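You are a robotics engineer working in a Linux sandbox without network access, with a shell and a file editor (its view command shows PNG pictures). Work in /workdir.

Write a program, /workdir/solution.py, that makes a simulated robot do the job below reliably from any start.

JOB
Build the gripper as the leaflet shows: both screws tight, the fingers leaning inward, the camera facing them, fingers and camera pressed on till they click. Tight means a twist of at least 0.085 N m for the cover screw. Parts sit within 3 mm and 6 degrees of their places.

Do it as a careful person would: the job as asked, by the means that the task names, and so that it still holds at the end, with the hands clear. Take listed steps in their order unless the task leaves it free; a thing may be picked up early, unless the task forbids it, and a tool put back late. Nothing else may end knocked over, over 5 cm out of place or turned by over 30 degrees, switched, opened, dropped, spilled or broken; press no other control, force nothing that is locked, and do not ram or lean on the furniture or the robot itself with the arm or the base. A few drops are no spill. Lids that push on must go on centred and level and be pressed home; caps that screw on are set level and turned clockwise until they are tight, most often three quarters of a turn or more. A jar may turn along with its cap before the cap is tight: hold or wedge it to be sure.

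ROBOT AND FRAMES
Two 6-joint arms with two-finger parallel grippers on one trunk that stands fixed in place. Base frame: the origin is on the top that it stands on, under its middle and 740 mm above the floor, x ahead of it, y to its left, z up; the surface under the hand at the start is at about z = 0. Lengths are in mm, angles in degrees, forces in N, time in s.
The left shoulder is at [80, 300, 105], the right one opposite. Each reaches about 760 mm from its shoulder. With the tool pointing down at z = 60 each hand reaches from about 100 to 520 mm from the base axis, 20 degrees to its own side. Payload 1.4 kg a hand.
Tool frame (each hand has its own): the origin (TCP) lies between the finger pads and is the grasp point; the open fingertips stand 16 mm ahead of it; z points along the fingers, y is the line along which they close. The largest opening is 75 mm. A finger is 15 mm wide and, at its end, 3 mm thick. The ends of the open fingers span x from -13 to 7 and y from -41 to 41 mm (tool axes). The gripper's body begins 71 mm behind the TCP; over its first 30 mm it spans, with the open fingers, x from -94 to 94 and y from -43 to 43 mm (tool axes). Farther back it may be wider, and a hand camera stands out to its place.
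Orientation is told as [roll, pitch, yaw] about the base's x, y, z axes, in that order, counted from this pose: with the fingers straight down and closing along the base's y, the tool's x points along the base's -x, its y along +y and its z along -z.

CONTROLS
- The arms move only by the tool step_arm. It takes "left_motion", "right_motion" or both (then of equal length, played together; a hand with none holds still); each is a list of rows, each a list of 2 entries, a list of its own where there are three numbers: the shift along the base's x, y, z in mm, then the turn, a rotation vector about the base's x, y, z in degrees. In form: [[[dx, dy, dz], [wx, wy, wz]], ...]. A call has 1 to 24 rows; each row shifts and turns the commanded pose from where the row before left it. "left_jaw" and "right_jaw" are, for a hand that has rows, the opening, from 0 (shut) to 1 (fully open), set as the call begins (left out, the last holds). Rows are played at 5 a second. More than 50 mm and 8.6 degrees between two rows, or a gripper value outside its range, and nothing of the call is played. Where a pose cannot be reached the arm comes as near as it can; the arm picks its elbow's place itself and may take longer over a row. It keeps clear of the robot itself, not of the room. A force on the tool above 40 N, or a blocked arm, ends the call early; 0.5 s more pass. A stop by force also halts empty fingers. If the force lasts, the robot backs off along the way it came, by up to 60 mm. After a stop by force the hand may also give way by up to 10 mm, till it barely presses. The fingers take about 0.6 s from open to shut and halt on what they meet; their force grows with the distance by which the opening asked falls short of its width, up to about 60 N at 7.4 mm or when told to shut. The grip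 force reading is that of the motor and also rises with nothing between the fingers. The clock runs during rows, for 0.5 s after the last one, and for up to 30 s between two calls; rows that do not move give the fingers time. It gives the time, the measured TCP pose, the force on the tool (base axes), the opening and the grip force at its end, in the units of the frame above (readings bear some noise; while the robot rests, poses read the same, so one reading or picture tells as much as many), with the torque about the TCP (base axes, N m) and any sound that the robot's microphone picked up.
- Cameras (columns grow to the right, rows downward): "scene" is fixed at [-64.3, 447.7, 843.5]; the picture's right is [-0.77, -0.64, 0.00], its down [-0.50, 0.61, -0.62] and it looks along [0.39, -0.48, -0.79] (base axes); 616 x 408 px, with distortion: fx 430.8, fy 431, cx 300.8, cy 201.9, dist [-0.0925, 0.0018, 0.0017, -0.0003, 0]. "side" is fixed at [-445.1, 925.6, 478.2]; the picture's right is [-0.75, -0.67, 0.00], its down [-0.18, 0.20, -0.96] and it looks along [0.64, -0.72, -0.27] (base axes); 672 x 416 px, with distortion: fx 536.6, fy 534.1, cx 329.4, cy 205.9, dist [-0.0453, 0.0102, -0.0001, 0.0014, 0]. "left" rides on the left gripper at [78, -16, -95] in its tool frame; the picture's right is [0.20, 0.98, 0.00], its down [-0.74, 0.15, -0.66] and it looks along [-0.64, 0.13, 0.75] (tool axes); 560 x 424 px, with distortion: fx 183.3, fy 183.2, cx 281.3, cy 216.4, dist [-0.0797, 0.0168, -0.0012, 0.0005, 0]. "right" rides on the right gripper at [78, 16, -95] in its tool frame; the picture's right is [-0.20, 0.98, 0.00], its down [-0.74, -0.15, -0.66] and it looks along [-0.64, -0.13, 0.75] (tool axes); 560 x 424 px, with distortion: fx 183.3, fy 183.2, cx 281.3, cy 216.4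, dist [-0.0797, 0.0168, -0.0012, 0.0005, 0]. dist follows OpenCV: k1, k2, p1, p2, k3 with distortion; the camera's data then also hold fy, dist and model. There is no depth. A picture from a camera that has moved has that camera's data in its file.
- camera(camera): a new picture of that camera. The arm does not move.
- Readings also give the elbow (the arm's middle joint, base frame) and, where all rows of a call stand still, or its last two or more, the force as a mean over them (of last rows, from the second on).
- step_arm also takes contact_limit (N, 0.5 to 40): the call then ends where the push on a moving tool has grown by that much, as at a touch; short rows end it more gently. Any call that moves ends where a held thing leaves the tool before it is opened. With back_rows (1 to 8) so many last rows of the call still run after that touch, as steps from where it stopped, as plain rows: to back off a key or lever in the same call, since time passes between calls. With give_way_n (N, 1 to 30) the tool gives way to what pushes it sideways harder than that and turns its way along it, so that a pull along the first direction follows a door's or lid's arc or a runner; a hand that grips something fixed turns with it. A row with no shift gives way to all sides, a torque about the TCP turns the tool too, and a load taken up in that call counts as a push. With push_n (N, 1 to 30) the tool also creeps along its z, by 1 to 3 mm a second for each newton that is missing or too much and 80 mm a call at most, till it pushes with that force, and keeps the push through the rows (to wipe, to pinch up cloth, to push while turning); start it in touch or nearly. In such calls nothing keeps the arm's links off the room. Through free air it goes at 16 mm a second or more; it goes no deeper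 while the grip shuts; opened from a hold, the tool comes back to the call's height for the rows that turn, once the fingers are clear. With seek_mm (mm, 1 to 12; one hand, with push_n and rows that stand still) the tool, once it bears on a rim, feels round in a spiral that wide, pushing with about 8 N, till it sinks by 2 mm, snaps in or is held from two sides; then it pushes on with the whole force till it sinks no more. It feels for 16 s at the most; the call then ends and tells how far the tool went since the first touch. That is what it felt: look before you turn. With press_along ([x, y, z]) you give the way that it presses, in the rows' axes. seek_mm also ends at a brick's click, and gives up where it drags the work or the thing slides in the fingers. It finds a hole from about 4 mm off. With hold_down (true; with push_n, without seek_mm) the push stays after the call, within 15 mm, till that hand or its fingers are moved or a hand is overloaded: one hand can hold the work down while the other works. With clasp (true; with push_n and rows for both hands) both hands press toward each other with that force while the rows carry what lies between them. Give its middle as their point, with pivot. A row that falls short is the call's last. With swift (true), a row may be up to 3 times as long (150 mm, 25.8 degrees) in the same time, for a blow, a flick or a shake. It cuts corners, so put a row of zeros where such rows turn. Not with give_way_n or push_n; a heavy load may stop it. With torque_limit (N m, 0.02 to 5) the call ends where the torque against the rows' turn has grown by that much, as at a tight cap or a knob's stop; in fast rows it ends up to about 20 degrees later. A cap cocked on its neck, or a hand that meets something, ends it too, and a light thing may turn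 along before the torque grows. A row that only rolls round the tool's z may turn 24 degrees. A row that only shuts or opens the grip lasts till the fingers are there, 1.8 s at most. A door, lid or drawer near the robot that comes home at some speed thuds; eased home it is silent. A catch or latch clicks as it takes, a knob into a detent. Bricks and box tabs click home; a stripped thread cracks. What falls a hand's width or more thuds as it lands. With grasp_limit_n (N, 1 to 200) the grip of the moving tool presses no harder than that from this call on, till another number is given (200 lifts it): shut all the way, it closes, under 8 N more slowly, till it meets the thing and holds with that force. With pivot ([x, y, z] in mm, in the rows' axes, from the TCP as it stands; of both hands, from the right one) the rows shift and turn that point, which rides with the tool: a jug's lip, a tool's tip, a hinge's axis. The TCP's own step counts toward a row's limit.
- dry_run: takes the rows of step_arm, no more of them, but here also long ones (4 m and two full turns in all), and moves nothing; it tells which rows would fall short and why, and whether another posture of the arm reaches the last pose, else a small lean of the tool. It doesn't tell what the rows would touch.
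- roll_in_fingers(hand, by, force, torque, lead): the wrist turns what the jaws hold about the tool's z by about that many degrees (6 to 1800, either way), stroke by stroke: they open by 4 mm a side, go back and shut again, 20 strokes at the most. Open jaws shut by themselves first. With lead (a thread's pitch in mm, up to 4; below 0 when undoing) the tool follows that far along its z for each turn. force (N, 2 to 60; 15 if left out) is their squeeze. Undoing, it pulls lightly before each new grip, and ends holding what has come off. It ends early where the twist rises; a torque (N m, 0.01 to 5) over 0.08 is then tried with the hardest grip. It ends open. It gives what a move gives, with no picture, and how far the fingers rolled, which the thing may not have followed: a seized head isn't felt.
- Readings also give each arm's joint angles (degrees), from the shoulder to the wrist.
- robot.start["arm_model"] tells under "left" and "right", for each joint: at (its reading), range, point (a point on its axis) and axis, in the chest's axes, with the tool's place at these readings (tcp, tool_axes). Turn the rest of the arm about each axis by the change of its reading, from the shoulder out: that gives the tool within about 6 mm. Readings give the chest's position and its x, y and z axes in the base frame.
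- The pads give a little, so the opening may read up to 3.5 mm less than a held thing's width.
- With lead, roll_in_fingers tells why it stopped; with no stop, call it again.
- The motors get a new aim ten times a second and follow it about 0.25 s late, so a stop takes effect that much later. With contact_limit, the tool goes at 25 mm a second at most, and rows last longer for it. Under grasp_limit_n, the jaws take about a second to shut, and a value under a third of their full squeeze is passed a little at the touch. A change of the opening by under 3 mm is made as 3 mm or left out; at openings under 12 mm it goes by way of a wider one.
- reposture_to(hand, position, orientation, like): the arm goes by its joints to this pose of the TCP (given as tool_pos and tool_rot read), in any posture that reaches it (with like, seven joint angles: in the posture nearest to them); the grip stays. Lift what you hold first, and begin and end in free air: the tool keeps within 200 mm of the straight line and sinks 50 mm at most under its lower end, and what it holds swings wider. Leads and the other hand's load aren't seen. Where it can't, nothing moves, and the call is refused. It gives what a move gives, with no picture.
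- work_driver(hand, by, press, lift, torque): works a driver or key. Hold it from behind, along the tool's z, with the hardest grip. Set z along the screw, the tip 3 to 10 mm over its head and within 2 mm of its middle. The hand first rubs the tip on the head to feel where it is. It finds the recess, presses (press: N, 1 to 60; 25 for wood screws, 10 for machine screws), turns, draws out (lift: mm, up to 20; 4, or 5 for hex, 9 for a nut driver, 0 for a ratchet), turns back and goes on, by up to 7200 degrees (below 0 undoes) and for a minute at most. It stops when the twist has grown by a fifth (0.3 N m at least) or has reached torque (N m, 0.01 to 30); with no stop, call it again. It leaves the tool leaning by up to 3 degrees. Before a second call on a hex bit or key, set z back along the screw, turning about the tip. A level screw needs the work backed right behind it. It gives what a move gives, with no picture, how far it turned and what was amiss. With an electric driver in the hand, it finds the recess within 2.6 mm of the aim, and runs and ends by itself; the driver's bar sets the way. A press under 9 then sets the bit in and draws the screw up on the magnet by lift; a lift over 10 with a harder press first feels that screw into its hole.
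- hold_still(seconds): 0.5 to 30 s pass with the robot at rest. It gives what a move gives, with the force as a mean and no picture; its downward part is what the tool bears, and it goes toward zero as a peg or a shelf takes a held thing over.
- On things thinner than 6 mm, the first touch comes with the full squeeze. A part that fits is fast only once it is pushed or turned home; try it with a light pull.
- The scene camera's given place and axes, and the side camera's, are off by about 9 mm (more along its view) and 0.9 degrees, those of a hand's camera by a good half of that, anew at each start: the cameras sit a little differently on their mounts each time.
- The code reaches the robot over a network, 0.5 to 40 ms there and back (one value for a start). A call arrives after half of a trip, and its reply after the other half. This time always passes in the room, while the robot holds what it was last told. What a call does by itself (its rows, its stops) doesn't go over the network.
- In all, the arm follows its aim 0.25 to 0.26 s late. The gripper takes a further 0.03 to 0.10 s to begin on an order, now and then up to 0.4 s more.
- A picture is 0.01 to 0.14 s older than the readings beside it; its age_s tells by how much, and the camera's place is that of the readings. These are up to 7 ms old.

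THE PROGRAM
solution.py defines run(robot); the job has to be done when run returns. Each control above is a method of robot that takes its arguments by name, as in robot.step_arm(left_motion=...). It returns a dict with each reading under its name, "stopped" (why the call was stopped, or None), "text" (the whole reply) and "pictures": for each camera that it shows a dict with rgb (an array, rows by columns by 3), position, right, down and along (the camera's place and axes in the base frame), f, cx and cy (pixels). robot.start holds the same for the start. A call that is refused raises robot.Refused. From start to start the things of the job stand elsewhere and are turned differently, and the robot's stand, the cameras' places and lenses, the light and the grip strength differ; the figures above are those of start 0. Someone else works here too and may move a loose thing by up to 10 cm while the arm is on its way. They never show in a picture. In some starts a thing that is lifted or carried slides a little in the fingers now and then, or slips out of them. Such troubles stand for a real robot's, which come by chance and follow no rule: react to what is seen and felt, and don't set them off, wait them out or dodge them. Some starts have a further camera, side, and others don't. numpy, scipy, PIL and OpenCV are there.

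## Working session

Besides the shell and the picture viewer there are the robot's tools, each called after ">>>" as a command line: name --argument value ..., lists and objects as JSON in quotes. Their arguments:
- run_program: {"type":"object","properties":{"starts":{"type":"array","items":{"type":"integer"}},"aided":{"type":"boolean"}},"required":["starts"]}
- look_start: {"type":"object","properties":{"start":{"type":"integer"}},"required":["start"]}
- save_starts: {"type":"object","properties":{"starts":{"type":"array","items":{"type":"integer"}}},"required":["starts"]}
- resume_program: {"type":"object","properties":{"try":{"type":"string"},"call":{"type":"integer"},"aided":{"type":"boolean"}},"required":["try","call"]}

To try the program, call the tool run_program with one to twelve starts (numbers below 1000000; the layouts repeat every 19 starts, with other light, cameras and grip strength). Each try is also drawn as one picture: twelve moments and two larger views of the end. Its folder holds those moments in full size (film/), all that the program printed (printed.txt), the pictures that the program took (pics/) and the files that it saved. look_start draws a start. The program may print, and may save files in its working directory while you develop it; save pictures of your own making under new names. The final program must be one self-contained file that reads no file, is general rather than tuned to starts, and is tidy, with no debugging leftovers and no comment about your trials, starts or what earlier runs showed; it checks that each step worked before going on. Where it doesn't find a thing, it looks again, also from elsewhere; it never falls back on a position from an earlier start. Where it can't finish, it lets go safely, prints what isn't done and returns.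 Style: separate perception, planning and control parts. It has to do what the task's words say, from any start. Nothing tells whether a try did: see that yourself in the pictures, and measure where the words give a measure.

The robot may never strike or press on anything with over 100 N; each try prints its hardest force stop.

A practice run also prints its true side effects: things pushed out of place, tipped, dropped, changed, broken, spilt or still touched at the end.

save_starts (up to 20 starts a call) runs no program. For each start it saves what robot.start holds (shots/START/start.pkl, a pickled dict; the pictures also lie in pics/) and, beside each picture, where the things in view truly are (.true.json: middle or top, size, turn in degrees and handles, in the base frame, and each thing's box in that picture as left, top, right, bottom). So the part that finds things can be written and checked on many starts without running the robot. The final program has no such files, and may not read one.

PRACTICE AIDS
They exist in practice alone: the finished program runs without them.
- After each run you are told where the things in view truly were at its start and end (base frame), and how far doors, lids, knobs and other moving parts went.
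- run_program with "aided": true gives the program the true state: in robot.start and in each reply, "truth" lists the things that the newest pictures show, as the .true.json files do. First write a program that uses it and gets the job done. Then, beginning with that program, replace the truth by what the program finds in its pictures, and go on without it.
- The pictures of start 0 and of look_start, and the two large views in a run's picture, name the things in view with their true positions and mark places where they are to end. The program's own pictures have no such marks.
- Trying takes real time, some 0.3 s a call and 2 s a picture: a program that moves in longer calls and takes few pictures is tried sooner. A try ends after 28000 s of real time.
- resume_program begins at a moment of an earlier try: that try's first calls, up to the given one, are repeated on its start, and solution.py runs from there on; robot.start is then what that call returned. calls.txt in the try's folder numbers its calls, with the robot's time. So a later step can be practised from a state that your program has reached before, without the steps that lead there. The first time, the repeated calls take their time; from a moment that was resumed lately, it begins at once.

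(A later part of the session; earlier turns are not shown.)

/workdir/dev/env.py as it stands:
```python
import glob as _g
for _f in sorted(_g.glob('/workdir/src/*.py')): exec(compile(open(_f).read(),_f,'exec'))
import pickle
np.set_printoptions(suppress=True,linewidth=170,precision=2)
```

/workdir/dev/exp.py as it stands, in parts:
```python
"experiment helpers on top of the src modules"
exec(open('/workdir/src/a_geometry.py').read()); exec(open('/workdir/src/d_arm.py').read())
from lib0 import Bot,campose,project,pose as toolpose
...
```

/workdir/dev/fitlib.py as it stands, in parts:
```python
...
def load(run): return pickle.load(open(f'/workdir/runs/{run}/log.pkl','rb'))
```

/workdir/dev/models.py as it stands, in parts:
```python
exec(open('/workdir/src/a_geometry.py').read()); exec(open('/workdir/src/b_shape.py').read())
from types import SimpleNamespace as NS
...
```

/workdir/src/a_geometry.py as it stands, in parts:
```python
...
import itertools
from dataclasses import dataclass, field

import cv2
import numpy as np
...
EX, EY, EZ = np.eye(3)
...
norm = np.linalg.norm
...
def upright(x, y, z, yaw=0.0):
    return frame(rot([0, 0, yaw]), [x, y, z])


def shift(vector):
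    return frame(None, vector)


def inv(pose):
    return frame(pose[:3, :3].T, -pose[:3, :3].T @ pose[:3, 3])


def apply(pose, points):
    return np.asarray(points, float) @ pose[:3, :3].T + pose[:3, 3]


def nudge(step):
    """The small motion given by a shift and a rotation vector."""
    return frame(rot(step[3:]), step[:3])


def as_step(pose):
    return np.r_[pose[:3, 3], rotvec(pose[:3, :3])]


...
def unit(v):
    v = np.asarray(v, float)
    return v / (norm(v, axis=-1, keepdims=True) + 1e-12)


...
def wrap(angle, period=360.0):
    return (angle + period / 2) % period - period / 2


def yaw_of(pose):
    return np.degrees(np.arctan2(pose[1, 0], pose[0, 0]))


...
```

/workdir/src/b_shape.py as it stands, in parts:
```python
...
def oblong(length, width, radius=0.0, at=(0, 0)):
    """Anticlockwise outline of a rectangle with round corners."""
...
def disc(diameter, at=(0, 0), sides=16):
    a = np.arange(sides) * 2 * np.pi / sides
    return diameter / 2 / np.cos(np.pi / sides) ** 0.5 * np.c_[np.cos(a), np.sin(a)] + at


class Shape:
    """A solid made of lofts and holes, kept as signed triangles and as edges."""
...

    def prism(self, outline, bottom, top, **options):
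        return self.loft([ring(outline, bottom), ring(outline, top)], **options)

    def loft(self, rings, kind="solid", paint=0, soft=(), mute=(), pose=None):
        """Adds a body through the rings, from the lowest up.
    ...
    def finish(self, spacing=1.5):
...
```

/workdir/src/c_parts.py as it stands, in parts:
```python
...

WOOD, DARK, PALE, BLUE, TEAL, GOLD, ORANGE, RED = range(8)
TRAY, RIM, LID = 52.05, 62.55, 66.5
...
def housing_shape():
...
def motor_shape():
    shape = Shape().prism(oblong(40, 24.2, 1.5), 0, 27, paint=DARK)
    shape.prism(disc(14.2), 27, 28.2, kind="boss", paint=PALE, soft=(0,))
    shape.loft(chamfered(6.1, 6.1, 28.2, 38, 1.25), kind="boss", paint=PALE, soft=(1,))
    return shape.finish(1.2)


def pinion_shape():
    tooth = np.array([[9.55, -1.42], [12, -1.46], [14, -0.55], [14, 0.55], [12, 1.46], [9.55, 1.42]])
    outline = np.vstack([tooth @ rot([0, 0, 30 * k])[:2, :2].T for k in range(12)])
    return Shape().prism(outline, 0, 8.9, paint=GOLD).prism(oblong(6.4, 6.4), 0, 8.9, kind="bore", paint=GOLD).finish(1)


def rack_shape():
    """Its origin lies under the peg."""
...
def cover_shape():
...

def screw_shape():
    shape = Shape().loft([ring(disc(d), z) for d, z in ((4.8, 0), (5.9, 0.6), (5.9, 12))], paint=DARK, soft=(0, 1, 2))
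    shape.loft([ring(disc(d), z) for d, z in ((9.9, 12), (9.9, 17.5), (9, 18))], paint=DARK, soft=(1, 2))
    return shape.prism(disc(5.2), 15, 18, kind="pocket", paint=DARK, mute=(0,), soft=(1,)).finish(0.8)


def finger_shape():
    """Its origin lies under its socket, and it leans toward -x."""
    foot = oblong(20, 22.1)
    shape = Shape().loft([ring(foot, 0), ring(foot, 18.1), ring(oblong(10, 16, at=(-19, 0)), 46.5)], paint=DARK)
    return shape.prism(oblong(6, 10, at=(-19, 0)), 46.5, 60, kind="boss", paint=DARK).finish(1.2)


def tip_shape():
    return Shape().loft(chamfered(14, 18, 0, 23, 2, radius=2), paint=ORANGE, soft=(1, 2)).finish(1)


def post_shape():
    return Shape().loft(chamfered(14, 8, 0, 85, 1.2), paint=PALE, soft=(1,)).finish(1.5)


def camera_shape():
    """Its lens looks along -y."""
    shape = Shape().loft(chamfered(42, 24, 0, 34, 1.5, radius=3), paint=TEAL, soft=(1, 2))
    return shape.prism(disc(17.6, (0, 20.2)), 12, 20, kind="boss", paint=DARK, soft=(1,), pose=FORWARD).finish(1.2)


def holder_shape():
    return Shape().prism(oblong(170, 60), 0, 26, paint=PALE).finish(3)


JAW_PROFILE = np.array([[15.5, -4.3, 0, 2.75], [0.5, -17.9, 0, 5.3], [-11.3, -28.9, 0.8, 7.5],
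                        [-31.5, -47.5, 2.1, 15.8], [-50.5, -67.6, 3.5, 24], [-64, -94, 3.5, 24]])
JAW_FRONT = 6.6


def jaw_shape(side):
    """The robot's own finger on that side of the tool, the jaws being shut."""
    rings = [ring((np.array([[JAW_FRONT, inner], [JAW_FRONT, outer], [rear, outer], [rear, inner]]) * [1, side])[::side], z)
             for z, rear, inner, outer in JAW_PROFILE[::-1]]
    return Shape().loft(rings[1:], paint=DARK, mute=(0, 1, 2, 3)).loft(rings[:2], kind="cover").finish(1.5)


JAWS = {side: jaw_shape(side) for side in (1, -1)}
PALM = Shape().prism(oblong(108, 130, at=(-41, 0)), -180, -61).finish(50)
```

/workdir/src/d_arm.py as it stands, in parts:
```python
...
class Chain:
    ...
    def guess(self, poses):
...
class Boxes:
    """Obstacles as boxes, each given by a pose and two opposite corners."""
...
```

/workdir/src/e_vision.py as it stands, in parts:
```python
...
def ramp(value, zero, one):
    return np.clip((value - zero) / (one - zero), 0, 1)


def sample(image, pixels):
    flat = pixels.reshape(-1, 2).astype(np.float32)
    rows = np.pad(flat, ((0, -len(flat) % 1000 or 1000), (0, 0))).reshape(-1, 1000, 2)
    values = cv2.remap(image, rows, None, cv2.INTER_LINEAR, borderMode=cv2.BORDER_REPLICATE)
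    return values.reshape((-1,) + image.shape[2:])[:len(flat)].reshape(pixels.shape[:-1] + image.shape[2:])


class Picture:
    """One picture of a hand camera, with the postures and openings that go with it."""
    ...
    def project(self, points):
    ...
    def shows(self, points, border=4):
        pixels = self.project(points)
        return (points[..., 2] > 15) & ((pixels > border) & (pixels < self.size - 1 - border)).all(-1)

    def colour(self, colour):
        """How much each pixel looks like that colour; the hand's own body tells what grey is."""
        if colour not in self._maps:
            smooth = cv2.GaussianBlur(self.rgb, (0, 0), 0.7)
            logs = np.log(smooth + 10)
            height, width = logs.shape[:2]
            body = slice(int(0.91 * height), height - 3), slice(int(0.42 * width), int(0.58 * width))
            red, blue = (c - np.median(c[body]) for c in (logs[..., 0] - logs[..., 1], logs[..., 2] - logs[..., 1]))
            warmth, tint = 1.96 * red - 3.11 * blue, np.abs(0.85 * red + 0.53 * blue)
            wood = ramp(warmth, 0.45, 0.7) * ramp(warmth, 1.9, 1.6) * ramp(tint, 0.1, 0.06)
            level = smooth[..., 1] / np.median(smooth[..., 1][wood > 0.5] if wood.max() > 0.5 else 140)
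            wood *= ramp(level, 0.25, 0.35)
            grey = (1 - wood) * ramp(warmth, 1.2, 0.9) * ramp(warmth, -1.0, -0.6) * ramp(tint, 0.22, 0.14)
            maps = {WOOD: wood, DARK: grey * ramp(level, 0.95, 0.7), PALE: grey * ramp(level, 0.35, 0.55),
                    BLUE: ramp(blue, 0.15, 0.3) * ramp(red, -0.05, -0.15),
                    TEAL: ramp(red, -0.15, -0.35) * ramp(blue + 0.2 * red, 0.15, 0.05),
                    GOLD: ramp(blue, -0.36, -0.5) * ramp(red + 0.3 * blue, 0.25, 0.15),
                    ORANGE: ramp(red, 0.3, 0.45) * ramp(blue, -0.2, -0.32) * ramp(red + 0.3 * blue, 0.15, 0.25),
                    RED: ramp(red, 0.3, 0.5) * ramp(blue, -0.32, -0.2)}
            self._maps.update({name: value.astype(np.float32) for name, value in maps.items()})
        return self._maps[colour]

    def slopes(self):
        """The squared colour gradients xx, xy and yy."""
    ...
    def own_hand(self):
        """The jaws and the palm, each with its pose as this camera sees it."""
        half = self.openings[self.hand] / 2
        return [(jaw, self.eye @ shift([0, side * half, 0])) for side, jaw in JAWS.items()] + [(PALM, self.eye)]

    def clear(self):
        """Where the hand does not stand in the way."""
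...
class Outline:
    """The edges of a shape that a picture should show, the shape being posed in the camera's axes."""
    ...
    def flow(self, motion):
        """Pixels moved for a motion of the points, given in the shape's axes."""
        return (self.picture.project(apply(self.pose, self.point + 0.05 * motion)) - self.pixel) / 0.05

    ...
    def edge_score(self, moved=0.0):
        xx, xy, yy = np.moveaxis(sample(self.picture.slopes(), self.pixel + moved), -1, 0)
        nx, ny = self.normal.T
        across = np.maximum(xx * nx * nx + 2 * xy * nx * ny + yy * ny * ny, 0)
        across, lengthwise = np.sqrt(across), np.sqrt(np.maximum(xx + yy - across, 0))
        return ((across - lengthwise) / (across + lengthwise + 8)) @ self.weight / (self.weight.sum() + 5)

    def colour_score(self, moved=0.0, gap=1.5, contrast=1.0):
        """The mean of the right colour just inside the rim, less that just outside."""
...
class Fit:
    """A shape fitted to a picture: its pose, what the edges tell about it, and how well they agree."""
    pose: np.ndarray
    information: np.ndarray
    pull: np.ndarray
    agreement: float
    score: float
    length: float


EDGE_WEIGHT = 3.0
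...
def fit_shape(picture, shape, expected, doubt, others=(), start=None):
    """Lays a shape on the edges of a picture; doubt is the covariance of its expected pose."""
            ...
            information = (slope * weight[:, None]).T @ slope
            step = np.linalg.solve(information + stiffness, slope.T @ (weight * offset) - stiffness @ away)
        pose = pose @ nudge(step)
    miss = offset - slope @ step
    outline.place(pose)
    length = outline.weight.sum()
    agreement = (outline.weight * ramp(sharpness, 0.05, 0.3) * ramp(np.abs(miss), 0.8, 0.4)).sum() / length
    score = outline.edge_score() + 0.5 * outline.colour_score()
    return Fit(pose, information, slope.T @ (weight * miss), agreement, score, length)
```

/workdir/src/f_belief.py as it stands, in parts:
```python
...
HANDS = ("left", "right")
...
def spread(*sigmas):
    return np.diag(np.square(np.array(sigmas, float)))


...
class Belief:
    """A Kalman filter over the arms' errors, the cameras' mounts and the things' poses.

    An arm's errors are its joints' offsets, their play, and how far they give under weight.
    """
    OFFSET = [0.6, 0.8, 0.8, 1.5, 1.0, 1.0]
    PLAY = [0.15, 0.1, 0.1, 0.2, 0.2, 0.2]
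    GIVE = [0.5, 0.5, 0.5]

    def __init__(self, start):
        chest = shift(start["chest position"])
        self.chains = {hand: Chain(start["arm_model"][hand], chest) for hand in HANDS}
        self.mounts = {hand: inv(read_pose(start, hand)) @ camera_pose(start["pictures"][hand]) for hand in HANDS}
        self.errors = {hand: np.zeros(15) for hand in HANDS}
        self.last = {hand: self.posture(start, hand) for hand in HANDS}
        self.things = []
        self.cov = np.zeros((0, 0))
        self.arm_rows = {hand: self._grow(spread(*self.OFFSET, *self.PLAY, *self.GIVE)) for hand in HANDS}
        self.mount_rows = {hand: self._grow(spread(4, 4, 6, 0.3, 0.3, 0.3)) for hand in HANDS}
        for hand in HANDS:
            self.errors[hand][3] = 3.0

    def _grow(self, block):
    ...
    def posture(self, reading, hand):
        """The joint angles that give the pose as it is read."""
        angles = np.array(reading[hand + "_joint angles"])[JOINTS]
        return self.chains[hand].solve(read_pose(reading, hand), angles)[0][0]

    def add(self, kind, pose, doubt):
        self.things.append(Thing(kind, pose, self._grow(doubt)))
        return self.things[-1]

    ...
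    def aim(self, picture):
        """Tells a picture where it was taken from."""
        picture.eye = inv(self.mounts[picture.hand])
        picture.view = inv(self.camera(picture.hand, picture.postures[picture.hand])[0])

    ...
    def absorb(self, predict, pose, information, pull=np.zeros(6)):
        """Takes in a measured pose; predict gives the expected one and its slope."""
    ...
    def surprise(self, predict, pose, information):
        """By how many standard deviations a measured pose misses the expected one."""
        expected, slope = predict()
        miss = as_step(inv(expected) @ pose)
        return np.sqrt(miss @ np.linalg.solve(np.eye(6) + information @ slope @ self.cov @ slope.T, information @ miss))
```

View /tmp/a.png

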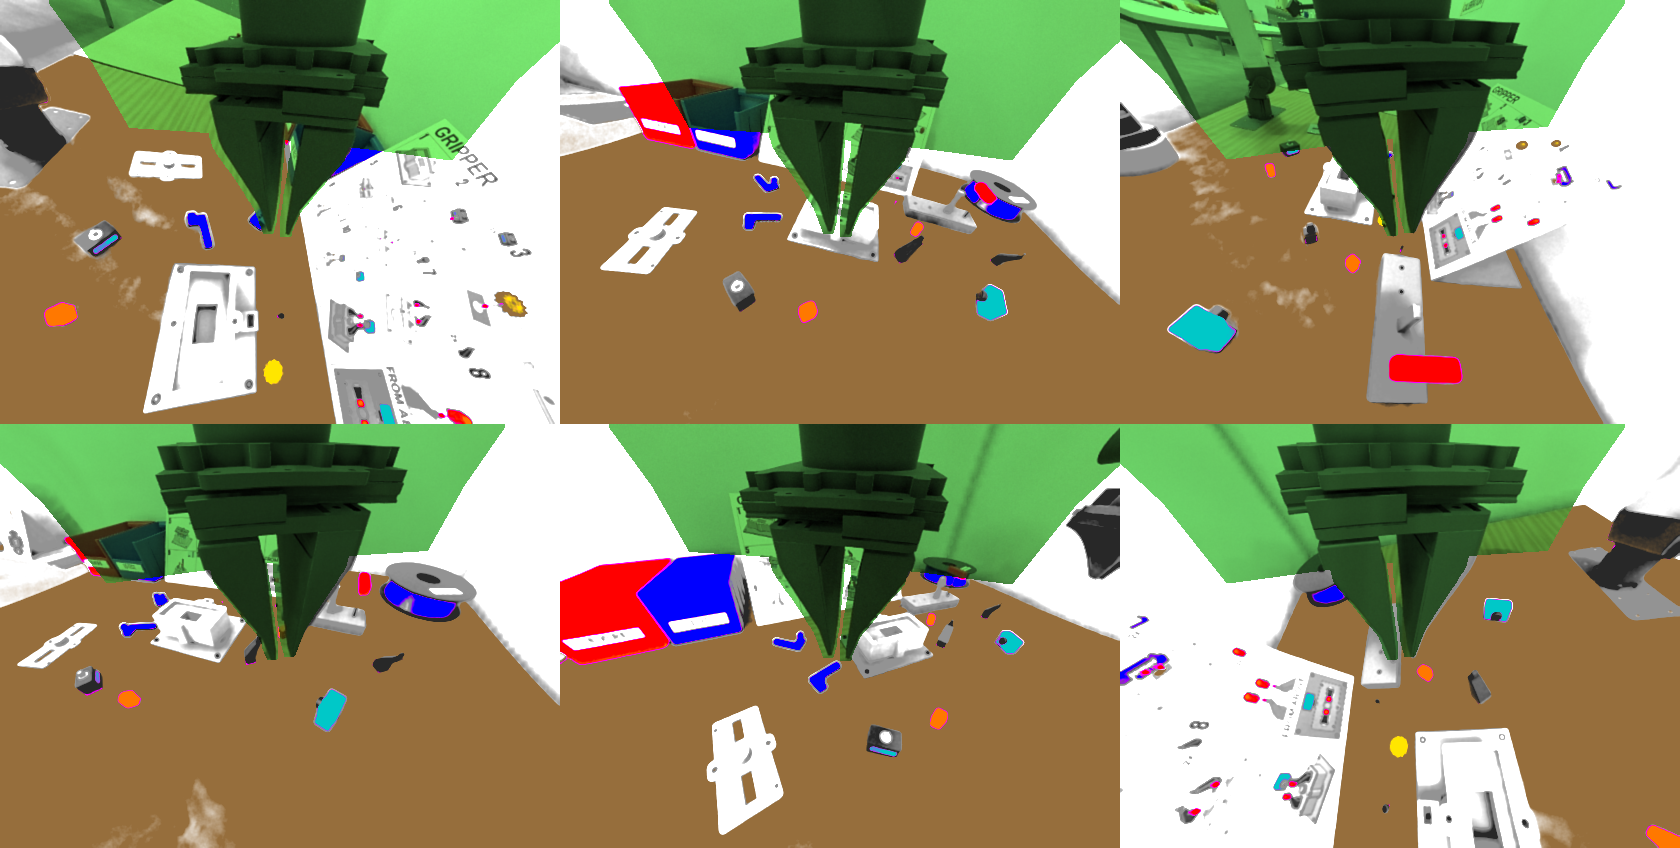

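```bash
cd /workdir; python - <<'E'
p='/workdir/src/c_parts.py'; s=open(p).read()
s=s.replace('WOOD, DARK, PALE, BLUE, TEAL, GOLD, ORANGE, RED = range(8)','WOOD, DARK, PALE, BLUE, TEAL, GOLD, ORANGE, RED, BLACK = range(9)')
s=s.replace('PALM = Shape().prism(oblong(108, 130, at=(-41, 0)), -180, -61).finish(50)','PALM = Shape().prism(oblong(102, 90, at=(-44, 0)), -100, -56).prism(disc(64, (-44, 0), 8), -200, -100).finish(50)')
s=s.replace('[-64, -94, 3.5, 24]])','[-64, -94, 3.5, 25], [-74, -94, 3.5, 25]])').replace('loft(rings[1:], paint=DARK, mute=(0, 1, 2, 3)).loft(rings[:2], kind="cover")','loft(rings[2:], paint=DARK, mute=(0, 1, 2, 3)).loft(rings[:3], kind="cover")')
a=s.index('def screw_shape'); b=s.index('def finger_shape'); s=s[:a]+s[a:b].replace('DARK','BLACK')+s[b:]
s=s.replace('''def holder_shape():
    return Shape().prism(oblong(170, 60), 0, 26, paint=PALE).finish(3)
''','''def holder_shape():
    return Shape().prism(oblong(170, 60), 0, 26, paint=PALE).finish(3)


def box(length, width, bottom, top, at=(0, 0)):
    return np.array([[at[0] - length / 2, at[1] - width / 2, bottom], [at[0] + length / 2, at[1] + width / 2, top]])


@dataclass(eq=False)
class Kind:
    """A sort of thing. It looks the same when turned by period; marks are (place, normal, colour)."""
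    name: str
    shape: Shape
    colour: int
    period: float
    boxes: list
    count: int = 1
    marks: list = ()


HOUSING = Kind("housing", housing_shape(), PALE, 360,
               [box(159, 121, 0, 8, (0, 9)), box(22, 18, 20, TRAY, (0, 53)), box(124, 63, 8, TRAY)]
               + [box(124, 7.6, TRAY, RIM, (0, 27.7 * k)) for k in (1, -1)]
               + [box(6.5, 63, TRAY, RIM, (58.75 * k, 0)) for k in (1, -1)]
               + [box(22, 9, 20, RIM, (0, 35.5 * k)) for k in (1, -1)]
               + [box(4, 4, RIM, RIM + 3.3, (50 * k, 27.5 * k)) for k in (1, -1)]
               + [box(8.5, 8.5, 8, 12, at) for at in itertools.product((70, -70), (60, -42))])
HOLDER = Kind("tool holder", holder_shape(), PALE, 180, [box(170, 60, 0, 26)])
MOTOR = Kind("motor", motor_shape(), DARK, 360, [box(40, 24, 0, 27), box(6, 6, 27, 38)],
             marks=[([x, -12.1, z], -EY, TEAL) for x in (-12, 0, 12) for z in (9.5, 17)])
PINION = Kind("pinion", pinion_shape(), GOLD, 90, [box(28, 14, 0, 9), box(14, 28, 0, 9), box(23, 23, 0, 9)])
RACK = Kind("toothed slide", rack_shape(), BLUE, 360,
            [box(62, 13.5, 0, 10, (-23, -16.75)), box(16, 31.5, 0, 10, (0, -7.75)), box(10, 12, 10, 28)], 2)
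COVER = Kind("cover", cover_shape(), PALE, 180, [box(124, 63, 0, 4), box(22, 80, 0, 4), box(20, 20, 4, 16)])
SCREW = Kind("screw", screw_shape(), BLACK, 0, [box(5, 5, 0, 12), box(9, 9, 12, 18)], 2)
FINGER = Kind("finger", finger_shape(), DARK, 360,
              [box(20, 22, 0, 20), box(23, 21.5, 20, 29, (-4, 0)), box(20, 20, 29, 38, (-10.5, 0)),
               box(17, 18, 38, 46.5, (-16, 0)), box(6, 10, 46.5, 60, (-19, 0))], 2)
TIP = Kind("fingertip", tip_shape(), ORANGE, 180, [box(14, 18, 0, 23)], 2)
POST = Kind("camera post", post_shape(), PALE, 180, [box(14, 8, 0, 85)])
CAMERA = Kind("camera", camera_shape(), TEAL, 360, [box(42, 24, 0, 34), box(17, 8, 11.5, 29, (0, -16))])
''')
open(p,'w').write(s)
p='/workdir/src/e_vision.py'; s=open(p).read()
s=s.replace('''                    RED: ramp(red, 0.3, 0.5) * ramp(blue, -0.32, -0.2)}
''','''                    RED: ramp(red, 0.3, 0.5) * ramp(blue, -0.32, -0.2)}
            plain = ramp(np.hypot(red, blue), 0.4, 0.3)
            maps[BLACK] = plain * ramp(level + 0.25 * wood, 0.75, 0.5)
            maps[DARK] = np.maximum(maps[DARK], plain * ramp(level, 0.4, 0.3))
''')
s=s.replace('''    return Fit(pose, information, slope.T @ (weight * miss), agreement, score, length)''','''    trust = 1 / (1 + weight.sum() / 600)
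    return Fit(pose, trust * information, trust * slope.T @ (weight * miss), agreement, score, length,
               len(outline.index) / outline.possible)''').replace('''    length: float
''','''    length: float
    bare: float
''')
open(p,'w').write(s)
E
cat > src/g_scene.py <<'E'


# ----------------------------------------------------------------------------
# Perception: finding and following the things on the table
# ----------------------------------------------------------------------------

CELL = 3.0
TABLE = np.stack(np.meshgrid(np.arange(-150, 720, CELL), np.arange(-620, 620, CELL), indexing="ij"), -1)


def on_table(picture, height):
    """The pixels of the table's cells at that height, and how well the picture shows each."""
    points = apply(picture.view, np.dstack([TABLE, np.full(TABLE.shape[:2], height)])).astype(np.float32)
    pixels, distance = picture.project(points).astype(np.float32), norm(points, axis=2)
    steepness = (inv(picture.view)[2, 3] - height) / distance
    weight = cv2.remap(picture.clear(), pixels, None, cv2.INTER_NEAREST) * (points[..., 2] > 30)
    return pixels, weight * ramp(steepness, 0.25, 0.6) * np.minimum(1, (280 / distance) ** 2)


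def colour_share(pictures, colour, height):
    """For each cell of the table, the share of the views that see that colour there."""
    votes, total = 0, 0.05
    for picture in pictures:
        pixels, weight = on_table(picture, height)
        found, wood = (cv2.remap(picture.colour(c), pixels, None, cv2.INTER_LINEAR) for c in (colour, WOOD))
        votes = votes + weight * found
        total = total + weight * (0.2 + 0.8 * np.minimum(found + wood, 1))
    return (votes / total).astype(np.float32)


def blurred(cells, radius):
    return cv2.GaussianBlur(cells, (0, 0), max(radius / CELL, 0.5))


def turns_of(kind, step):
    return np.arange(0, kind.period, step) if kind.period else [0.0]


class Scene:
    """What is known of the table, and the ways of learning more from pictures."""

    def __init__(self, start):
        self.belief = Belief(start)
        self.pictures = []

    def all(self, kind):
        return [thing for thing in self.belief.things if thing.kind is kind]

    def occluders(self, picture, but=None):
        found = picture.own_hand()
        for thing in self.belief.things:
            if thing is not but:
                found.append((thing.kind.shape, self.belief.seen(thing, picture)[0]))
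        return found

    def see_own_hand(self, picture):
        """Learns how the camera sits on the hand from the fingers that it shows."""
        predict = partial(self.belief.seen_hand, picture.hand)
        expected, slope = predict()
        jaws = Shape.joined([(jaw, shift([0, side * picture.openings[picture.hand] / 2, 0]))
                             for side, jaw in JAWS.items()]).finish(1.5)
        doubt = slope @ self.belief.cov @ slope.T
        starts = [shift([0, 0, depth * np.sqrt(doubt[0, 0] / 25)]) @ expected for depth in (0, -8, 8)]
        fits = [fit_shape(picture, jaws, expected, doubt, [(PALM, start)], start) for start in starts]
        fit = max(filter(None, fits), key=lambda fit: fit.agreement, default=None)
        if fit and fit.agreement > 0.6:
            self.belief.absorb(predict, fit.pose, fit.information, fit.pull)
        self.belief.aim(picture)
        return fit

    def measure(self, thing, picture, slack=None):
        expected, slope = self.belief.seen(thing, picture)
        doubt = slope @ self.belief.cov @ slope.T + (0 if slack is None else slack)
        return fit_shape(picture, thing.kind.shape, expected, doubt, self.occluders(picture, thing))

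    def follow(self, thing, picture, least=0.6):
        """Takes in what a picture tells of a thing, if it shows it about where it should be."""
        self.belief.aim(picture)
        fit, predict = self.measure(thing, picture), partial(self.belief.seen, thing, picture)
        if not fit or fit.agreement < least or fit.score < 0.15 or fit.bare < 0.3:
            return None
        if self.belief.surprise(predict, fit.pose, fit.information) > 6:
            return None
        self.belief.absorb(predict, fit.pose, fit.information, fit.pull)
        self.belief.aim(picture)
        return fit

    def seeds(self, kind, pictures, floor):
        """Places on the table that have this kind's colour and about its size."""
        size = kind.shape.high - kind.shape.low
        radius = np.sqrt(size[0] * size[1]) / 2
        share = colour_share(pictures, kind.colour, min(0.6 * size[2], 15) if radius < 25 else 4)
        merit = blurred(share, 0.55 * radius) - blurred(share, 1.2 * radius + 6)
        merit *= ramp(blurred(floor, radius + 10), 0.1, 0.3)
        peaks = (merit == cv2.dilate(merit, np.ones((7, 7)))) & (merit > 0.07)
        return TABLE[peaks][np.argsort(-merit[peaks])]

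    def views_of(self, point, colour, pictures, count=3):
        """The pictures that show that colour at that point best, from different sides."""
        choices = []
        for picture in pictures:
            seen = apply(picture.view, point)
            pixel = picture.project(seen)
            if picture.shows(seen, 12):
                around = pixel + np.mgrid[-4:5, -4:5].reshape(2, -1).T
                shown = sample(picture.clear(), around).mean() * min(1, 0.1 + 8 * sample(picture.colour(colour), around).mean())
                toward = unit(inv(picture.view)[:3, 3] - point)
                choices.append([shown * ramp(toward[2], 0.2, 0.5) / norm(seen), toward, picture])
        chosen = []
        while len(chosen) < count and choices:
            merit, toward, picture = choices.pop(int(np.argmax([choice[0] for choice in choices])))
            if merit < 1 / 900:
                break
            chosen.append(picture)
            for choice in choices:
                choice[0] *= 0.6 + 0.4 * ramp(norm(choice[1] - toward), 0, 0.6)
        return chosen

    def guesses(self, kind, poses, reach, views, others):
        """Each of the poses slid over the table to where it suits the views best, the best first."""
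        step = max(1.2, reach / 8)
        steps = np.arange(-int(reach / step), int(reach / step) + 1) * step
        grid = np.stack(np.meshgrid(steps, steps, indexing="ij"), -1)
        found = []
        for pose in poses:
            total = 0
            for picture in views:
                outline = Outline(picture, kind.shape, picture.view @ pose, others[picture], most=120)
                moved = np.tensordot(grid, [outline.flow(pose[k, :3]) for k in (0, 1)], 1)
                gap = max(1.3, step * picture.focal[0] / norm(outline.pose[:3, 3]))
                score = outline.colour_score(moved, gap) + (outline.edge_score(moved) if step < 2 else 0)
                total = total + (score + cv2.dilate(score, np.ones((3, 3)))) / 2
            best = np.unravel_index(total.argmax(), total.shape)
            found.append((total[best] / len(views), shift([*grid[best], 0]) @ pose))
        return sorted(found, key=lambda guess: -guess[0])

    def mark_score(self, kind, pose, picture):
        eye, total = inv(pose)[:3, 3], 0.0
        for place, normal, colour in kind.marks:
            if unit(eye - place) @ normal > 0.2:
                total += sample(picture.colour(colour), picture.project(apply(pose, [place])))[0] - 0.15
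        return 0.3 * total / max(len(kind.marks), 1)

    def judge(self, kind, pose, views, others, doubt):
        """Fits a guess in each view; gives its merit and the mean of the fitted poses."""
        fits = [(picture, fit_shape(picture, kind.shape, picture.view @ pose, doubt, others[picture])) for picture in views]
        fits = [(picture, fit) for picture, fit in fits if fit]
        if not fits:
            return 0.0, pose
        merits = np.array([fit.agreement * fit.score + self.mark_score(kind, fit.pose, picture) for picture, fit in fits])
        weights = np.array([fit.bare for _, fit in fits])
        steps = [as_step(inv(picture.view @ pose) @ fit.pose) for picture, fit in fits]
        step = np.average(steps, 0, np.maximum(merits * weights, 1e-3) ** 2)
        up = pose[2, :3]
        step = np.r_[step[:3] - up * (step[:3] @ up), up * (step[3:] @ up)]
        return merits @ weights / (weights.sum() + 0.3), pose @ nudge(step)

    def identify(self, kind, place, pictures, height=0.0, but=None):
        """The likeliest pose of such a thing standing near that place, and its merit."""
        shape, large = kind.shape, kind.shape.radius > 60
        views = self.views_of(np.array([*place, height + min(shape.middle[2], 14)]), kind.colour, pictures)
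        if not views:
            return 0.0, None
        others = {picture: self.occluders(picture, but) for picture in views}
        poses = [upright(*place, height, turn) @ shift(-shape.middle * [1, 1, 0])
                 for turn in turns_of(kind, 7.5 if large or kind is PINION else 15)]
        guesses = self.guesses(kind, poses, 30 if large else 4 + 0.25 * shape.radius, views, others)
        doubt = spread(6, 6, 5, 1.2, 1.2, 4) if large else spread(1.5, 1.5, 1.5, 0.5, 0.5, 6)
        chosen = []
        for score, pose in guesses:
            if len(chosen) < 3 and score > max(0.08, 0.7 * guesses[0][0]) and all(
                    abs(wrap(yaw_of(pose) - yaw_of(other), kind.period)) > 20 for other in chosen):
                chosen.append(pose)
        return max((self.judge(kind, pose, views, others, doubt) for pose in chosen),
                   key=lambda result: result[0], default=(0.0, None))
E
python - <<'E'
p='/workdir/src/b_shape.py'; s=open(p).read()
s=s.replace('''    def prism(self''','''    @classmethod
    def joined(cls, posed):
        """One shape made of several that are only shifted."""
        whole = cls()
        for shape, pose in posed:
            by = pose[:3, 3]
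            whole._triangles += [(a + by, b + by, c + by, *rest) for a, b, c, *rest in shape._triangles]
            whole._edges += [(a + by, b + by, *rest) for a, b, *rest in shape._edges]
        return whole

    def prism(self''',1); open(p,'w').write(s)
p='/workdir/src/a_geometry.py'; s=open(p).read()
s=s.replace('from dataclasses import dataclass, field\n','from dataclasses import dataclass, field\nfrom functools import partial\n'); open(p,'w').write(s)
E
cd dev; cat > ts.py <<'E'
from env import *
import sys,time
from mont import montage
def scene_of(run):
    D=pickle.load(open(f'/workdir/runs/{run}/log.pkl','rb')); st=D['start']; S=Scene(st); B=S.belief
    mk=lambda r,pic,h: Picture(pic,h,{k:B.posture(r,k) for k in HANDS},{k:r[k+'_opening'] for k in HANDS})
    S.pictures=[mk(st,st['pictures'][h],h) for h in HANDS]+[mk(e['r'],e['pic'],e['cam']) for e in D['log'] if e['tag']=='survey']
    for p in S.pictures[:2]: B.aim(p); f=S.see_own_hand(p); print('hand',round(f.agreement,2),end=' ')
    for p in S.pictures: B.aim(p)
    return S,D
if __name__=='__main__':
  for run in sys.argv[1:]:
    t=time.time(); S,D=scene_of(run); B=S.belief
    floor=colour_share(S.pictures,WOOD,0); print(time.time()-t)
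    for kind in (HOUSING,):
        seeds=S.seeds(kind,S.pictures,floor); print(seeds[:4].tolist(),time.time()-t)
        R=[S.identify(kind,s,S.pictures) for s in seeds[:3]]
        for m,p in R: print(round(m,2),None if p is None else (p[:3,3],yaw_of(p)))
        H=B.add(kind,max(R,key=lambda r:r[0])[1],spread(15,15,.05,.02,.02,4))
    print(time.time()-t)
    for p in sorted(S.pictures,key=lambda p:norm(B.seen(H,p)[0][:3,3])):
        B.moved(p.hand,p.postures[p.hand]); f=S.measure(H,p)
        if f: print(p.hand,f'agree {f.agreement:.2f} score {f.score:.2f} len {f.length:.0f} bare {f.bare:.2f} surprise {B.surprise(partial(B.seen,H,p),f.pose,f.information):.1f}',as_step(inv(B.seen(H,p)[0])@f.pose),S.follow(H,p) is not None)
    print(H.pose[:3,3],yaw_of(H.pose),B.errors,time.time()-t)
E
python ts.py 007_start0 007_start1
```

```text
hand 0.83 hand 0.83 0.8017847537994385
[[318.0, 19.0], [198.0, -620.0], [372.0, -215.0], [261.0, 238.0]] 1.012505292892456
0.65 (array([312.62,  16.81,   0.  ]), np.float64(-90.51841783772964))
0.01 (array([ 166.8 , -591.32,    0.  ]), np.float64(-176.34683197416493))
0.05 (array([ 366.1 , -210.28,   -0.  ]), np.float64(-97.1478425008401))
2.1442465782165527
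left agree 0.91 score 0.86 len 1776 bare 1.00 surprise 0.8 [-5.49 -0.03  0.71 -0.8   0.13 -0.97] True
right agree 0.92 score 0.87 len 1504 bare 1.00 surprise 3.4 [ 10.46 -13.56  -0.98  -3.23  -1.12   2.76] True
left agree 0.91 score 0.67 len 1104 bare 0.92 surprise 1.7 [-3.58 -0.36  0.45 -0.31  0.43  0.11] True
left agree 0.91 score 0.67 len 1103 bare 0.92 surprise 0.6 [-0.1  -0.11  0.15 -0.11  0.04 -0.02] True
left agree 0.92 score 0.75 len 963 bare 0.89 surprise 1.7 [ 1.47 -2.73  0.16 -0.27 -0.13 -0.29] True
right agree 0.95 score 0.78 len 1020 bare 0.93 surprise 1.8 [-1.79 -0.55  1.57 -0.36  0.25 -0.01] True
right agree 0.92 score 0.69 len 866 bare 0.77 surprise 1.7 [-0.1   0.63  0.65 -0.3   0.2   0.03] True
right agree 0.92 score 0.69 len 866 bare 0.77 surprise 0.9 [ 0.04 -0.18  0.14 -0.2   0.04  0.09] True
left agree 0.88 score 0.87 len 470 bare 1.00 surprise 3.1 [-6.06 -0.85 -2.07 -0.18  0.41 -0.03] True
left agree 0.91 score 0.75 len 1494 bare 1.00 surprise 2.3 [ 0.74  0.78 -1.57  0.05  0.2  -0.12] True
right agree 0.95 score 1.03 len 244 bare 1.00 surprise 2.9 [ 5.13 -3.82 -1.84  0.02 -0.18  0.24] True
left agree 0.92 score 0.64 len 956 bare 1.00 surprise 1.6 [-1.44 -0.18  0.07 -0.19 -0.    0.31] True
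right agree 0.94 score 0.78 len 1088 bare 1.00 surprise 2.0 [-0.3  -0.1  -2.25 -0.15 -0.3   0.03] True
right agree 0.92 score 0.71 len 942 bare 1.00 surprise 1.9 [ 1.71  0.08  0.   -0.25  0.01 -0.4 ] True
left agree 0.87 score 0.61 len 909 bare 1.00 surprise 1.0 [-0.75  0.05 -0.06  0.13  0.08 -0.25] True
right agree 0.89 score 0.59 len 785 bare 0.94 surprise 0.7 [0.3  0.27 0.41 0.02 0.08 0.11] True
left agree 0.75 score 0.54 len 110 bare 0.17 surprise 2.2 [-3.46 -0.09 -3.4  -0.13  0.52  0.11] False
right agree 0.61 score 0.20 len 27 bare 0.05 surprise 1.3 [ 1.91 -0.75 -2.42 -0.1  -0.33  0.02] False
[326.38  22.44   0.  ] -89.15875425655106 {'left': array([-0.56, -0.2 ,  0.45,  1.77,  0.5 ,  1.5 , -0.  ,  0.  ,  0.  ,  0.  , -0.  ,  0.  ,  0.03, -0.09,  0.42]), 'right': array([ 0.93, -0.41,  0.52, -0.37,  0.8 ,  1.11,  0.  ,  0.  ,  0.  ,  0.  , -0.  ,  0.  , -0.2 , -0.05,  0.28])} 3.116579055786133
hand 0.87 hand 0.9 0.6250853538513184
[[366.0, 34.0], [492.0, -224.0], [246.0, 301.0], [456.0, -620.0]] 0.8115828037261963
0.67 (array([359.66,  39.45,   0.  ]), np.float64(-87.99496106518487))
0.05 (array([ 487.87, -223.99,    0.  ]), np.float64(-94.0650479391408))
0.04 (array([226.99, 280.93,   0.  ]), np.float64(12.080626710033645))
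2.399327516555786
left agree 0.56 score 0.57 len 1737 bare 1.00 surprise 2.1 [ 6.36 -5.58 -6.04  1.1   1.06 -0.05] False
right agree 0.91 score 0.83 len 1352 bare 1.00 surprise 1.5 [20.76  1.02  1.19 -0.68 -0.06 -0.11] True
left agree 0.95 score 0.75 len 1205 bare 1.00 surprise 6.3 [-36.41  -1.24 -12.05  -4.28   4.11  -0.04] False
left agree 0.95 score 0.75 len 1205 bare 1.00 surprise 6.2 [-36.4   -1.21 -12.09  -4.26   4.1   -0.04] False
left agree 0.44 score 0.46 len 914 bare 1.00 surprise 1.1 [ 3.19 -0.58 -4.33 -0.71  0.15 -0.07] False
right agree 0.90 score 0.78 len 849 bare 0.80 surprise 2.4 [-6.41  1.11  3.51 -0.    0.43  0.14] True
left agree 0.89 score 0.69 len 645 bare 0.72 surprise 5.6 [-32.8   -6.24 -11.61  -4.29   3.64   0.63] True
right agree 0.94 score 0.75 len 773 bare 0.73 surprise 1.6 [ 1.33  1.53  1.27 -0.01  0.01 -0.24] True
right agree 0.93 score 0.74 len 772 bare 0.73 surprise 0.6 [ 0.12 -0.2   0.21 -0.12 -0.    0.03] True
left agree 0.94 score 0.79 len 1630 bare 1.00 surprise 3.4 [ 2.73  2.16 -3.33 -0.91  0.54  0.37] True
left agree 0.91 score 0.61 len 725 bare 0.87 surprise 1.4 [-1.66  0.61 -0.06 -0.16 -0.04  0.33] True
right agree 0.96 score 1.01 len 289 bare 1.00 surprise 4.2 [ 6.82 -4.65 -4.9  -0.37 -0.56  0.17] True
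left agree 0.90 score 0.63 len 731 bare 0.80 surprise 1.4 [-2.73 -0.85 -0.4  -0.18  0.24 -0.03] True
right agree 0.95 score 0.79 len 1199 bare 1.00 surprise 2.7 [ 1.77 -0.82 -3.65 -0.35 -0.46  0.21] True
right agree 0.90 score 0.67 len 856 bare 0.99 surprise 1.7 [ 1.45  0.17  0.76 -0.14  0.09 -0.28] True
right agree 0.93 score 0.73 len 463 bare 0.53 surprise 0.4 [0.15 0.43 0.38 0.02 0.05 0.  ] True
left agree 0.78 score 0.44 len 82 bare 0.11 surprise 1.7 [-3.26  0.15 -2.86 -0.14  0.41  0.18] False
right agree 0.76 score 0.31 len 38 bare 0.05 surprise 2.3 [ 3.72  0.95 -3.79 -0.12 -0.5  -0.23] False
[380.79  12.69   0.  ] -91.72920111788673 {'left': array([ 1.66, -0.46,  0.25, -2.35, -0.07, -2.11,  0.  ,  0.  , -0.  , -0.  , -0.  ,  0.  ,  0.13,  0.09,  0.28]), 'right': array([-1.3 ,  0.08,  0.56,  1.87,  0.41,  2.17,  0.  ,  0.  ,  0.  ,  0.  , -0.  ,  0.  , -0.6 ,  0.02,  0.47])} 3.2904224395751953
```

```bash
cd /workdir; python - <<'E'
p='/workdir/src/f_belief.py'; s=open(p).read()
s=s.replace("OFFSET = [0.6, 0.8, 0.8, 1.5, 1.0, 1.0]","OFFSET = [1.3, 0.8, 0.8, 2.5, 1.3, 2.0]").replace('''        for hand in HANDS:
            self.errors[hand][3] = 3.0
''','')
open(p,'w').write(s)
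p='/workdir/src/g_scene.py'; s=open(p).read()
s=s.replace('''    def measure(self, thing, picture, slack=None):
        expected, slope = self.belief.seen(thing, picture)
        doubt = slope @ self.belief.cov @ slope.T + (0 if slack is None else slack)
        return fit_shape(picture, thing.kind.shape, expected, doubt, self.occluders(picture, thing))

    def follow(self, thing, picture, least=0.6):
        """Takes in what a picture tells of a thing, if it shows it about where it should be."""
        self.belief.aim(picture)
        fit, predict = self.measure(thing, picture), partial(self.belief.seen, thing, picture)
        if not fit or fit.agreement < least or fit.score < 0.15 or fit.bare < 0.3:
            return None
''','''    def follow(self, thing, picture, start=None):
        """Takes in what a picture tells of a thing, if it shows it about where it should be."""
        self.belief.moved(picture.hand, picture.postures[picture.hand])
        self.belief.aim(picture)
        predict = partial(self.belief.seen, thing, picture)
        expected, slope = predict()
        fit = fit_shape(picture, thing.kind.shape, expected, slope @ self.belief.cov @ slope.T,
                        self.occluders(picture, thing), start)
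        if not fit or fit.agreement < 0.65 or fit.score < 0.2 or fit.bare < 0.3:
            return None
''')
s+='''
    def locate_housing(self):
        """Finds the housing in each hand's pictures, which also tells how each arm errs."""
        for hand in HANDS:
            pictures = [picture for picture in self.pictures if picture.hand == hand]
            seeds = self.seeds(HOUSING, pictures, colour_share(pictures, WOOD, 0))[:3]
            merit, pose = max((self.identify(HOUSING, seed, pictures) for seed in seeds),
                              key=lambda result: result[0], default=(0, None))
            if merit < 0.3:
                return False
            housing = (self.all(HOUSING) or [self.belief.add(HOUSING, pose, spread(20, 20, 0.05, 0.02, 0.02, 5))])[0]
            starts = [(picture, picture.view @ pose) for picture in self.views_of(pose[:3, 3] + 30 * EZ, PALE, pictures)]
            fits = [fit_shape(picture, HOUSING.shape, start, spread(8, 8, 8, 2, 2, 3), picture.own_hand())
                    for picture, start in starts]
            ranked = sorted((-fit.agreement, k) for k, fit in enumerate(fits) if fit)
            if not any(self.follow(housing, starts[k][0], fits[k].pose) for _, k in ranked):
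                return False
            for picture in sorted(pictures, key=lambda picture: norm(apply(picture.view, pose[:3, 3]))):
                self.follow(housing, picture)
        for picture in self.pictures:
            self.belief.aim(picture)
        return True

    def taken(self, point, margin=3):
        """Whether a point lies in a known thing on the table."""
        boxes = [(thing.pose, *corners) for thing in self.belief.things if not thing.hand for corners in thing.kind.boxes]
        return Boxes(boxes).gap(np.array([[*point, margin]]))[0] < 0

    def ground(self, place):
        """The height of what a thing would stand on there."""
        x, y, _ = apply(inv(self.all(HOUSING)[0].pose), [*place, 0])
        return 8.0 if abs(x) < 80 and abs(y - 9) < 61 else 0.0

    def search(self, kind, pictures):
        """Adds the things of this kind that the pictures show and that are not yet known."""
        floor = colour_share(pictures, WOOD, 0)
        if kind is SCREW:
            floor[norm(TABLE - self.all(HOUSING)[0].pose[:2, 3], axis=2) < 100] = 1
        seeds = [seed for seed in self.seeds(kind, pictures, floor) if not self.taken([*seed, self.ground(seed) + 3])]
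        found = [self.identify(kind, seed, pictures, self.ground(seed)) for seed in seeds[:5 + kind.count]]
        self.debug = [(round(m, 2), None if p is None else p[:2, 3].round().tolist()) for m, p in found]
        for merit, pose in sorted(found, key=lambda result: -result[0]):
            if merit > 0.2 and len(self.all(kind)) < kind.count and not self.taken(apply(pose, kind.boxes[0].mean(0)), 0):
                thing = self.belief.add(kind, pose, spread(3, 3, 0.1, 0.1, 0.1, 5))
                for picture in self.views_of(apply(pose, kind.boxes[0].mean(0)), kind.colour, pictures, 4):
                    self.follow(thing, picture)
'''
open(p,'w').write(s)
E
cd dev; cat >> env.py <<'E'
import json
TRUE_NAME={'motor':'gripper motor','pinion':'drive pinion','toothed slide':'toothed slide','finger':'gripper finger','fingertip':'fingertip','screw':'cover screw','camera':'wrist camera','cover':'slotted cover','camera post':'camera post','tool holder':'tool holder'}
def true_pose(kind,t):
    return upright(*t['centre'][:2],t['foot_top_z'][0],t['yaw'])@shift(-kind.shape.middle*[1,1,0])
def all_truth(D):
    T={}
    for L in [D['start'].get('truth')]+[e.get('truth') for e in D['log']]:
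        for t in L or []: T[(t['name'],tuple(t['centre']))]=t
    return list(T.values())
E
cat > ts2.py <<'E'
from ts import *
for run in sys.argv[1:]:
    t=time.time(); S,D=scene_of(run); B=S.belief; TR=all_truth(D)
    print(run,S.locate_housing(),S.all(HOUSING)[0].pose[:2,3],round(yaw_of(S.all(HOUSING)[0].pose),1),round(time.time()-t,1))
    for kind in (HOLDER,COVER,RACK,CAMERA,TIP,PINION,MOTOR,FINGER,SCREW):
        t=time.time(); S.search(kind,S.pictures); out=[]
        for th in S.all(kind):
            P=min((true_pose(kind,t) for t in TR if t['name']==TRUE_NAME[kind.name]),key=lambda P:norm(P[:3,3]-th.pose[:3,3]))
            out.append(f"{(th.pose-P)[:3,3].round(1)} {wrap(yaw_of(th.pose)-yaw_of(P),kind.period or 1e-9):.1f}")
        print(f'  {kind.name:14}',*out,'|',[float(d[0]) for d in S.debug],round(time.time()-t,1))
    print({h:B.errors[h][[0,1,2,3,4,5,12,13,14]] for h in HANDS})
E
python ts2.py 007_start0 007_start1 007_start2 007_start3
```

```text
hand 0.83 hand 0.83 007_start0 True [325.96  23.01] -89.1 3.3
  tool holder    [-0.9  4.3 -0. ] 0.3 | [0.38, 0.76, 0.14, 0.14, 0.09, 0.03] 1.4
  cover          [-7.2  3.3 -0.1] 0.9 | [0.73, 0.08, 0.06, 0.05, 0.04, 0.06] 1.8
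  toothed slide  [-5.6  4.3 -0. ] 1.2 [-4.4  0.8  0. ] 1.2 | [0.45, 0.43, 0.05, 0.05, 0.07, 0.08, 0.06] 2.0
  camera         [-2.2 -0.2 -0. ] 1.4 | [0.64, 0.15] 0.9
  fingertip      [-1.5  5.  -0. ] 1.6 [-4.2  4.3  0. ] 2.3 | [0.64, 0.66, 0.06, 0.07, 0.03, 0.07, 0.03] 1.1
  pinion         [-5.5  0.6 -0. ] 0.4 | [0.29] 0.7
  motor          [-8.9  5.8 -0. ] 1.3 | [0.58, 0.05, 0.11, 0.06, 0.07, 0.05] 2.1
  finger         [-0.7  2.1 -0. ] 1.4 [-6.6  4.1 -0. ] 1.0 | [0.63, 0.59, 0.05, 0.04, 0.04, 0.06, 0.0] 2.0
  screw          [ 0.1  2.4 -0. ] -0.0 | [0.4, 0.04, 0.0, 0.02, 0.02, 0.03, 0.01] 0.7
{'left': array([-0.62, -0.26,  0.33,  1.97,  0.6 ,  1.53, -0.07,  0.34,  0.18]), 'right': array([ 1.12, -0.25,  0.19, -0.11,  0.92,  1.32, -0.22,  0.21,  0.09])}
hand 0.87 hand 0.9 007_start1 False [392.27  21.91] -90.0 3.2
  tool holder    [-4.9  3.2 -0. ] -0.2 | [0.4, 0.73, 0.12, 0.08, 0.1, 0.1] 1.4
  cover          [13.3  2.3 -0.1] -0.4 | [0.72, 0.06, 0.07, 0.04, 0.08, 0.08] 1.8
  toothed slide  [12.3  2.1 -0. ] 0.2 | [0.49, 0.15, 0.1, 0.06, 0.03, 0.06] 1.7
  camera         [-6.2  0.8  0. ] -0.6 | [0.38, 0.13, 0.11] 1.0
  fingertip      [-6.1  2.5 -0. ] 0.4 [13.8  1.3  0. ] -1.5 | [0.47, 0.42, 0.05, 0.03, 0.04, 0.0, 0.05] 1.1
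  pinion         | [0.16] 0.4
  motor          [12.8  2.  -0. ] -0.1 | [0.05, 0.06, 0.05, 0.73, 0.07, 0.03] 1.4
  finger         [-6.6  2.2 -0. ] -0.7 [-7.9 -1.2 -0. ] -0.6 | [0.61, 0.42, 0.12, 0.05, 0.0, 0.0, 0.04] 1.2
  screw          | [0.06, 0.04, 0.07, 0.05, 0.0, 0.07, 0.01] 0.5
{'left': array([-0.19,  0.18, -0.71, -2.21,  0.13, -2.04, -0.05,  0.53, -0.04]), 'right': array([-0.05,  0.29, -0.36,  2.41,  0.19,  2.04, -0.06,  0.44,  0.03])}
hand 0.91 hand 0.78 007_start2 True [339.38 -71.53] -88.3 3.2
  tool holder    [14.9 11.5 -0. ] 1.2 | [0.3, 0.7, 0.15, 0.06, 0.13, 0.12] 1.4
  cover          [-0.3  8.8 -0.1] 2.0 | [0.78, 0.08, 0.05, 0.09, 0.08, 0.07] 1.9
  toothed slide  [ 3.4 10.  -0. ] 1.5 [12.5  4.6 -0. ] 1.7 | [0.53, 0.47, 0.04, 0.04, 0.08, 0.07, 0.04] 2.1
  camera         [10.2 14.2 -0. ] 1.6 | [0.61, 0.11, 0.27] 1.1
  fingertip      [7.6 4.9 0. ] 0.5 [10.   5.3 -0. ] 1.2 | [0.71, 0.64, 0.05, 0.05, 0.04, 0.09, 0.09] 1.4
  pinion         [ 0.7  4.5 -0. ] 1.2 | [0.37] 0.8
  motor          [ 5.4  4.8 -0. ] -178.6 | [0.05, 0.6, 0.06, 0.04, 0.03, 0.06] 2.5
  finger         [17.2  4.9 -0. ] 0.8 [11.8  9.1 -0. ] 1.5 | [0.51, 0.5, 0.06, 0.08, 0.06, 0.03, 0.0] 2.2
  screw          [6.9 6.1 0. ] -0.0 | [0.4, 0.09, 0.0, 0.04, 0.04, 0.03, 0.08] 0.8
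{'left': array([-1.07,  0.06, -0.13,  0.75,  1.93,  2.05, -0.59,  0.37,  0.12]), 'right': array([ 1.83, -0.04, -0.57, -2.91,  0.94,  4.  , -0.07,  0.21,  0.07])}
hand 0.91 hand 0.84 007_start3 True [375.21  76.39] -88.9 4.5
  tool holder    [ 2.1  8.6 -0. ] 1.0 | [0.79, 0.72, 0.16, 0.36, 0.07, 0.1] 1.9
  cover          [-7.2  7.6 -0. ] 0.8 | [0.07, 0.73, 0.05, 0.08, 0.08, 0.08] 2.4
  toothed slide  [-6.1  3.8  0. ] 1.2 [-10.   6.  -0.] 1.4 | [0.53, 0.48, 0.06, 0.08, 0.04, 0.06] 2.1
  camera         [-2.9  8.7 -0. ] 1.0 | [0.82, 0.11, 0.26] 1.1
  fingertip      [-0.6  6.7 -0. ] 1.0 [-5.   3.5  0. ] 1.6 | [0.75, 0.68, 0.06, 0.04, 0.04] 1.2
  pinion         [-9.3  4.7 -0. ] 1.3 | [0.29] 0.7
  motor          [-11.8   5.6  -0. ] 2.0 | [0.08, 0.1, 0.66, 0.06, 0.04, 0.04] 2.2
  finger         [-1.7  6.3 -0. ] 0.5 [-6.7  3.3 -0. ] 1.0 | [0.55, 0.62, 0.13, 0.02, 0.04, 0.04, 0.03] 2.3
  screw          [-9.4  9.  -0. ] -0.0 [ 1.4  5.3 -0. ] 0.0 | [0.45, 0.07, 0.49, 0.07, 0.07, 0.01, 0.08] 0.9
{'left': array([-0.53, -0.02,  0.13,  2.31,  0.51, -3.61, -0.13,  0.33,  0.14]), 'right': array([ 0.88, -0.04, -0.19, -0.26, -1.13, -1.76, -0.65,  0.47,  0.06])}
```

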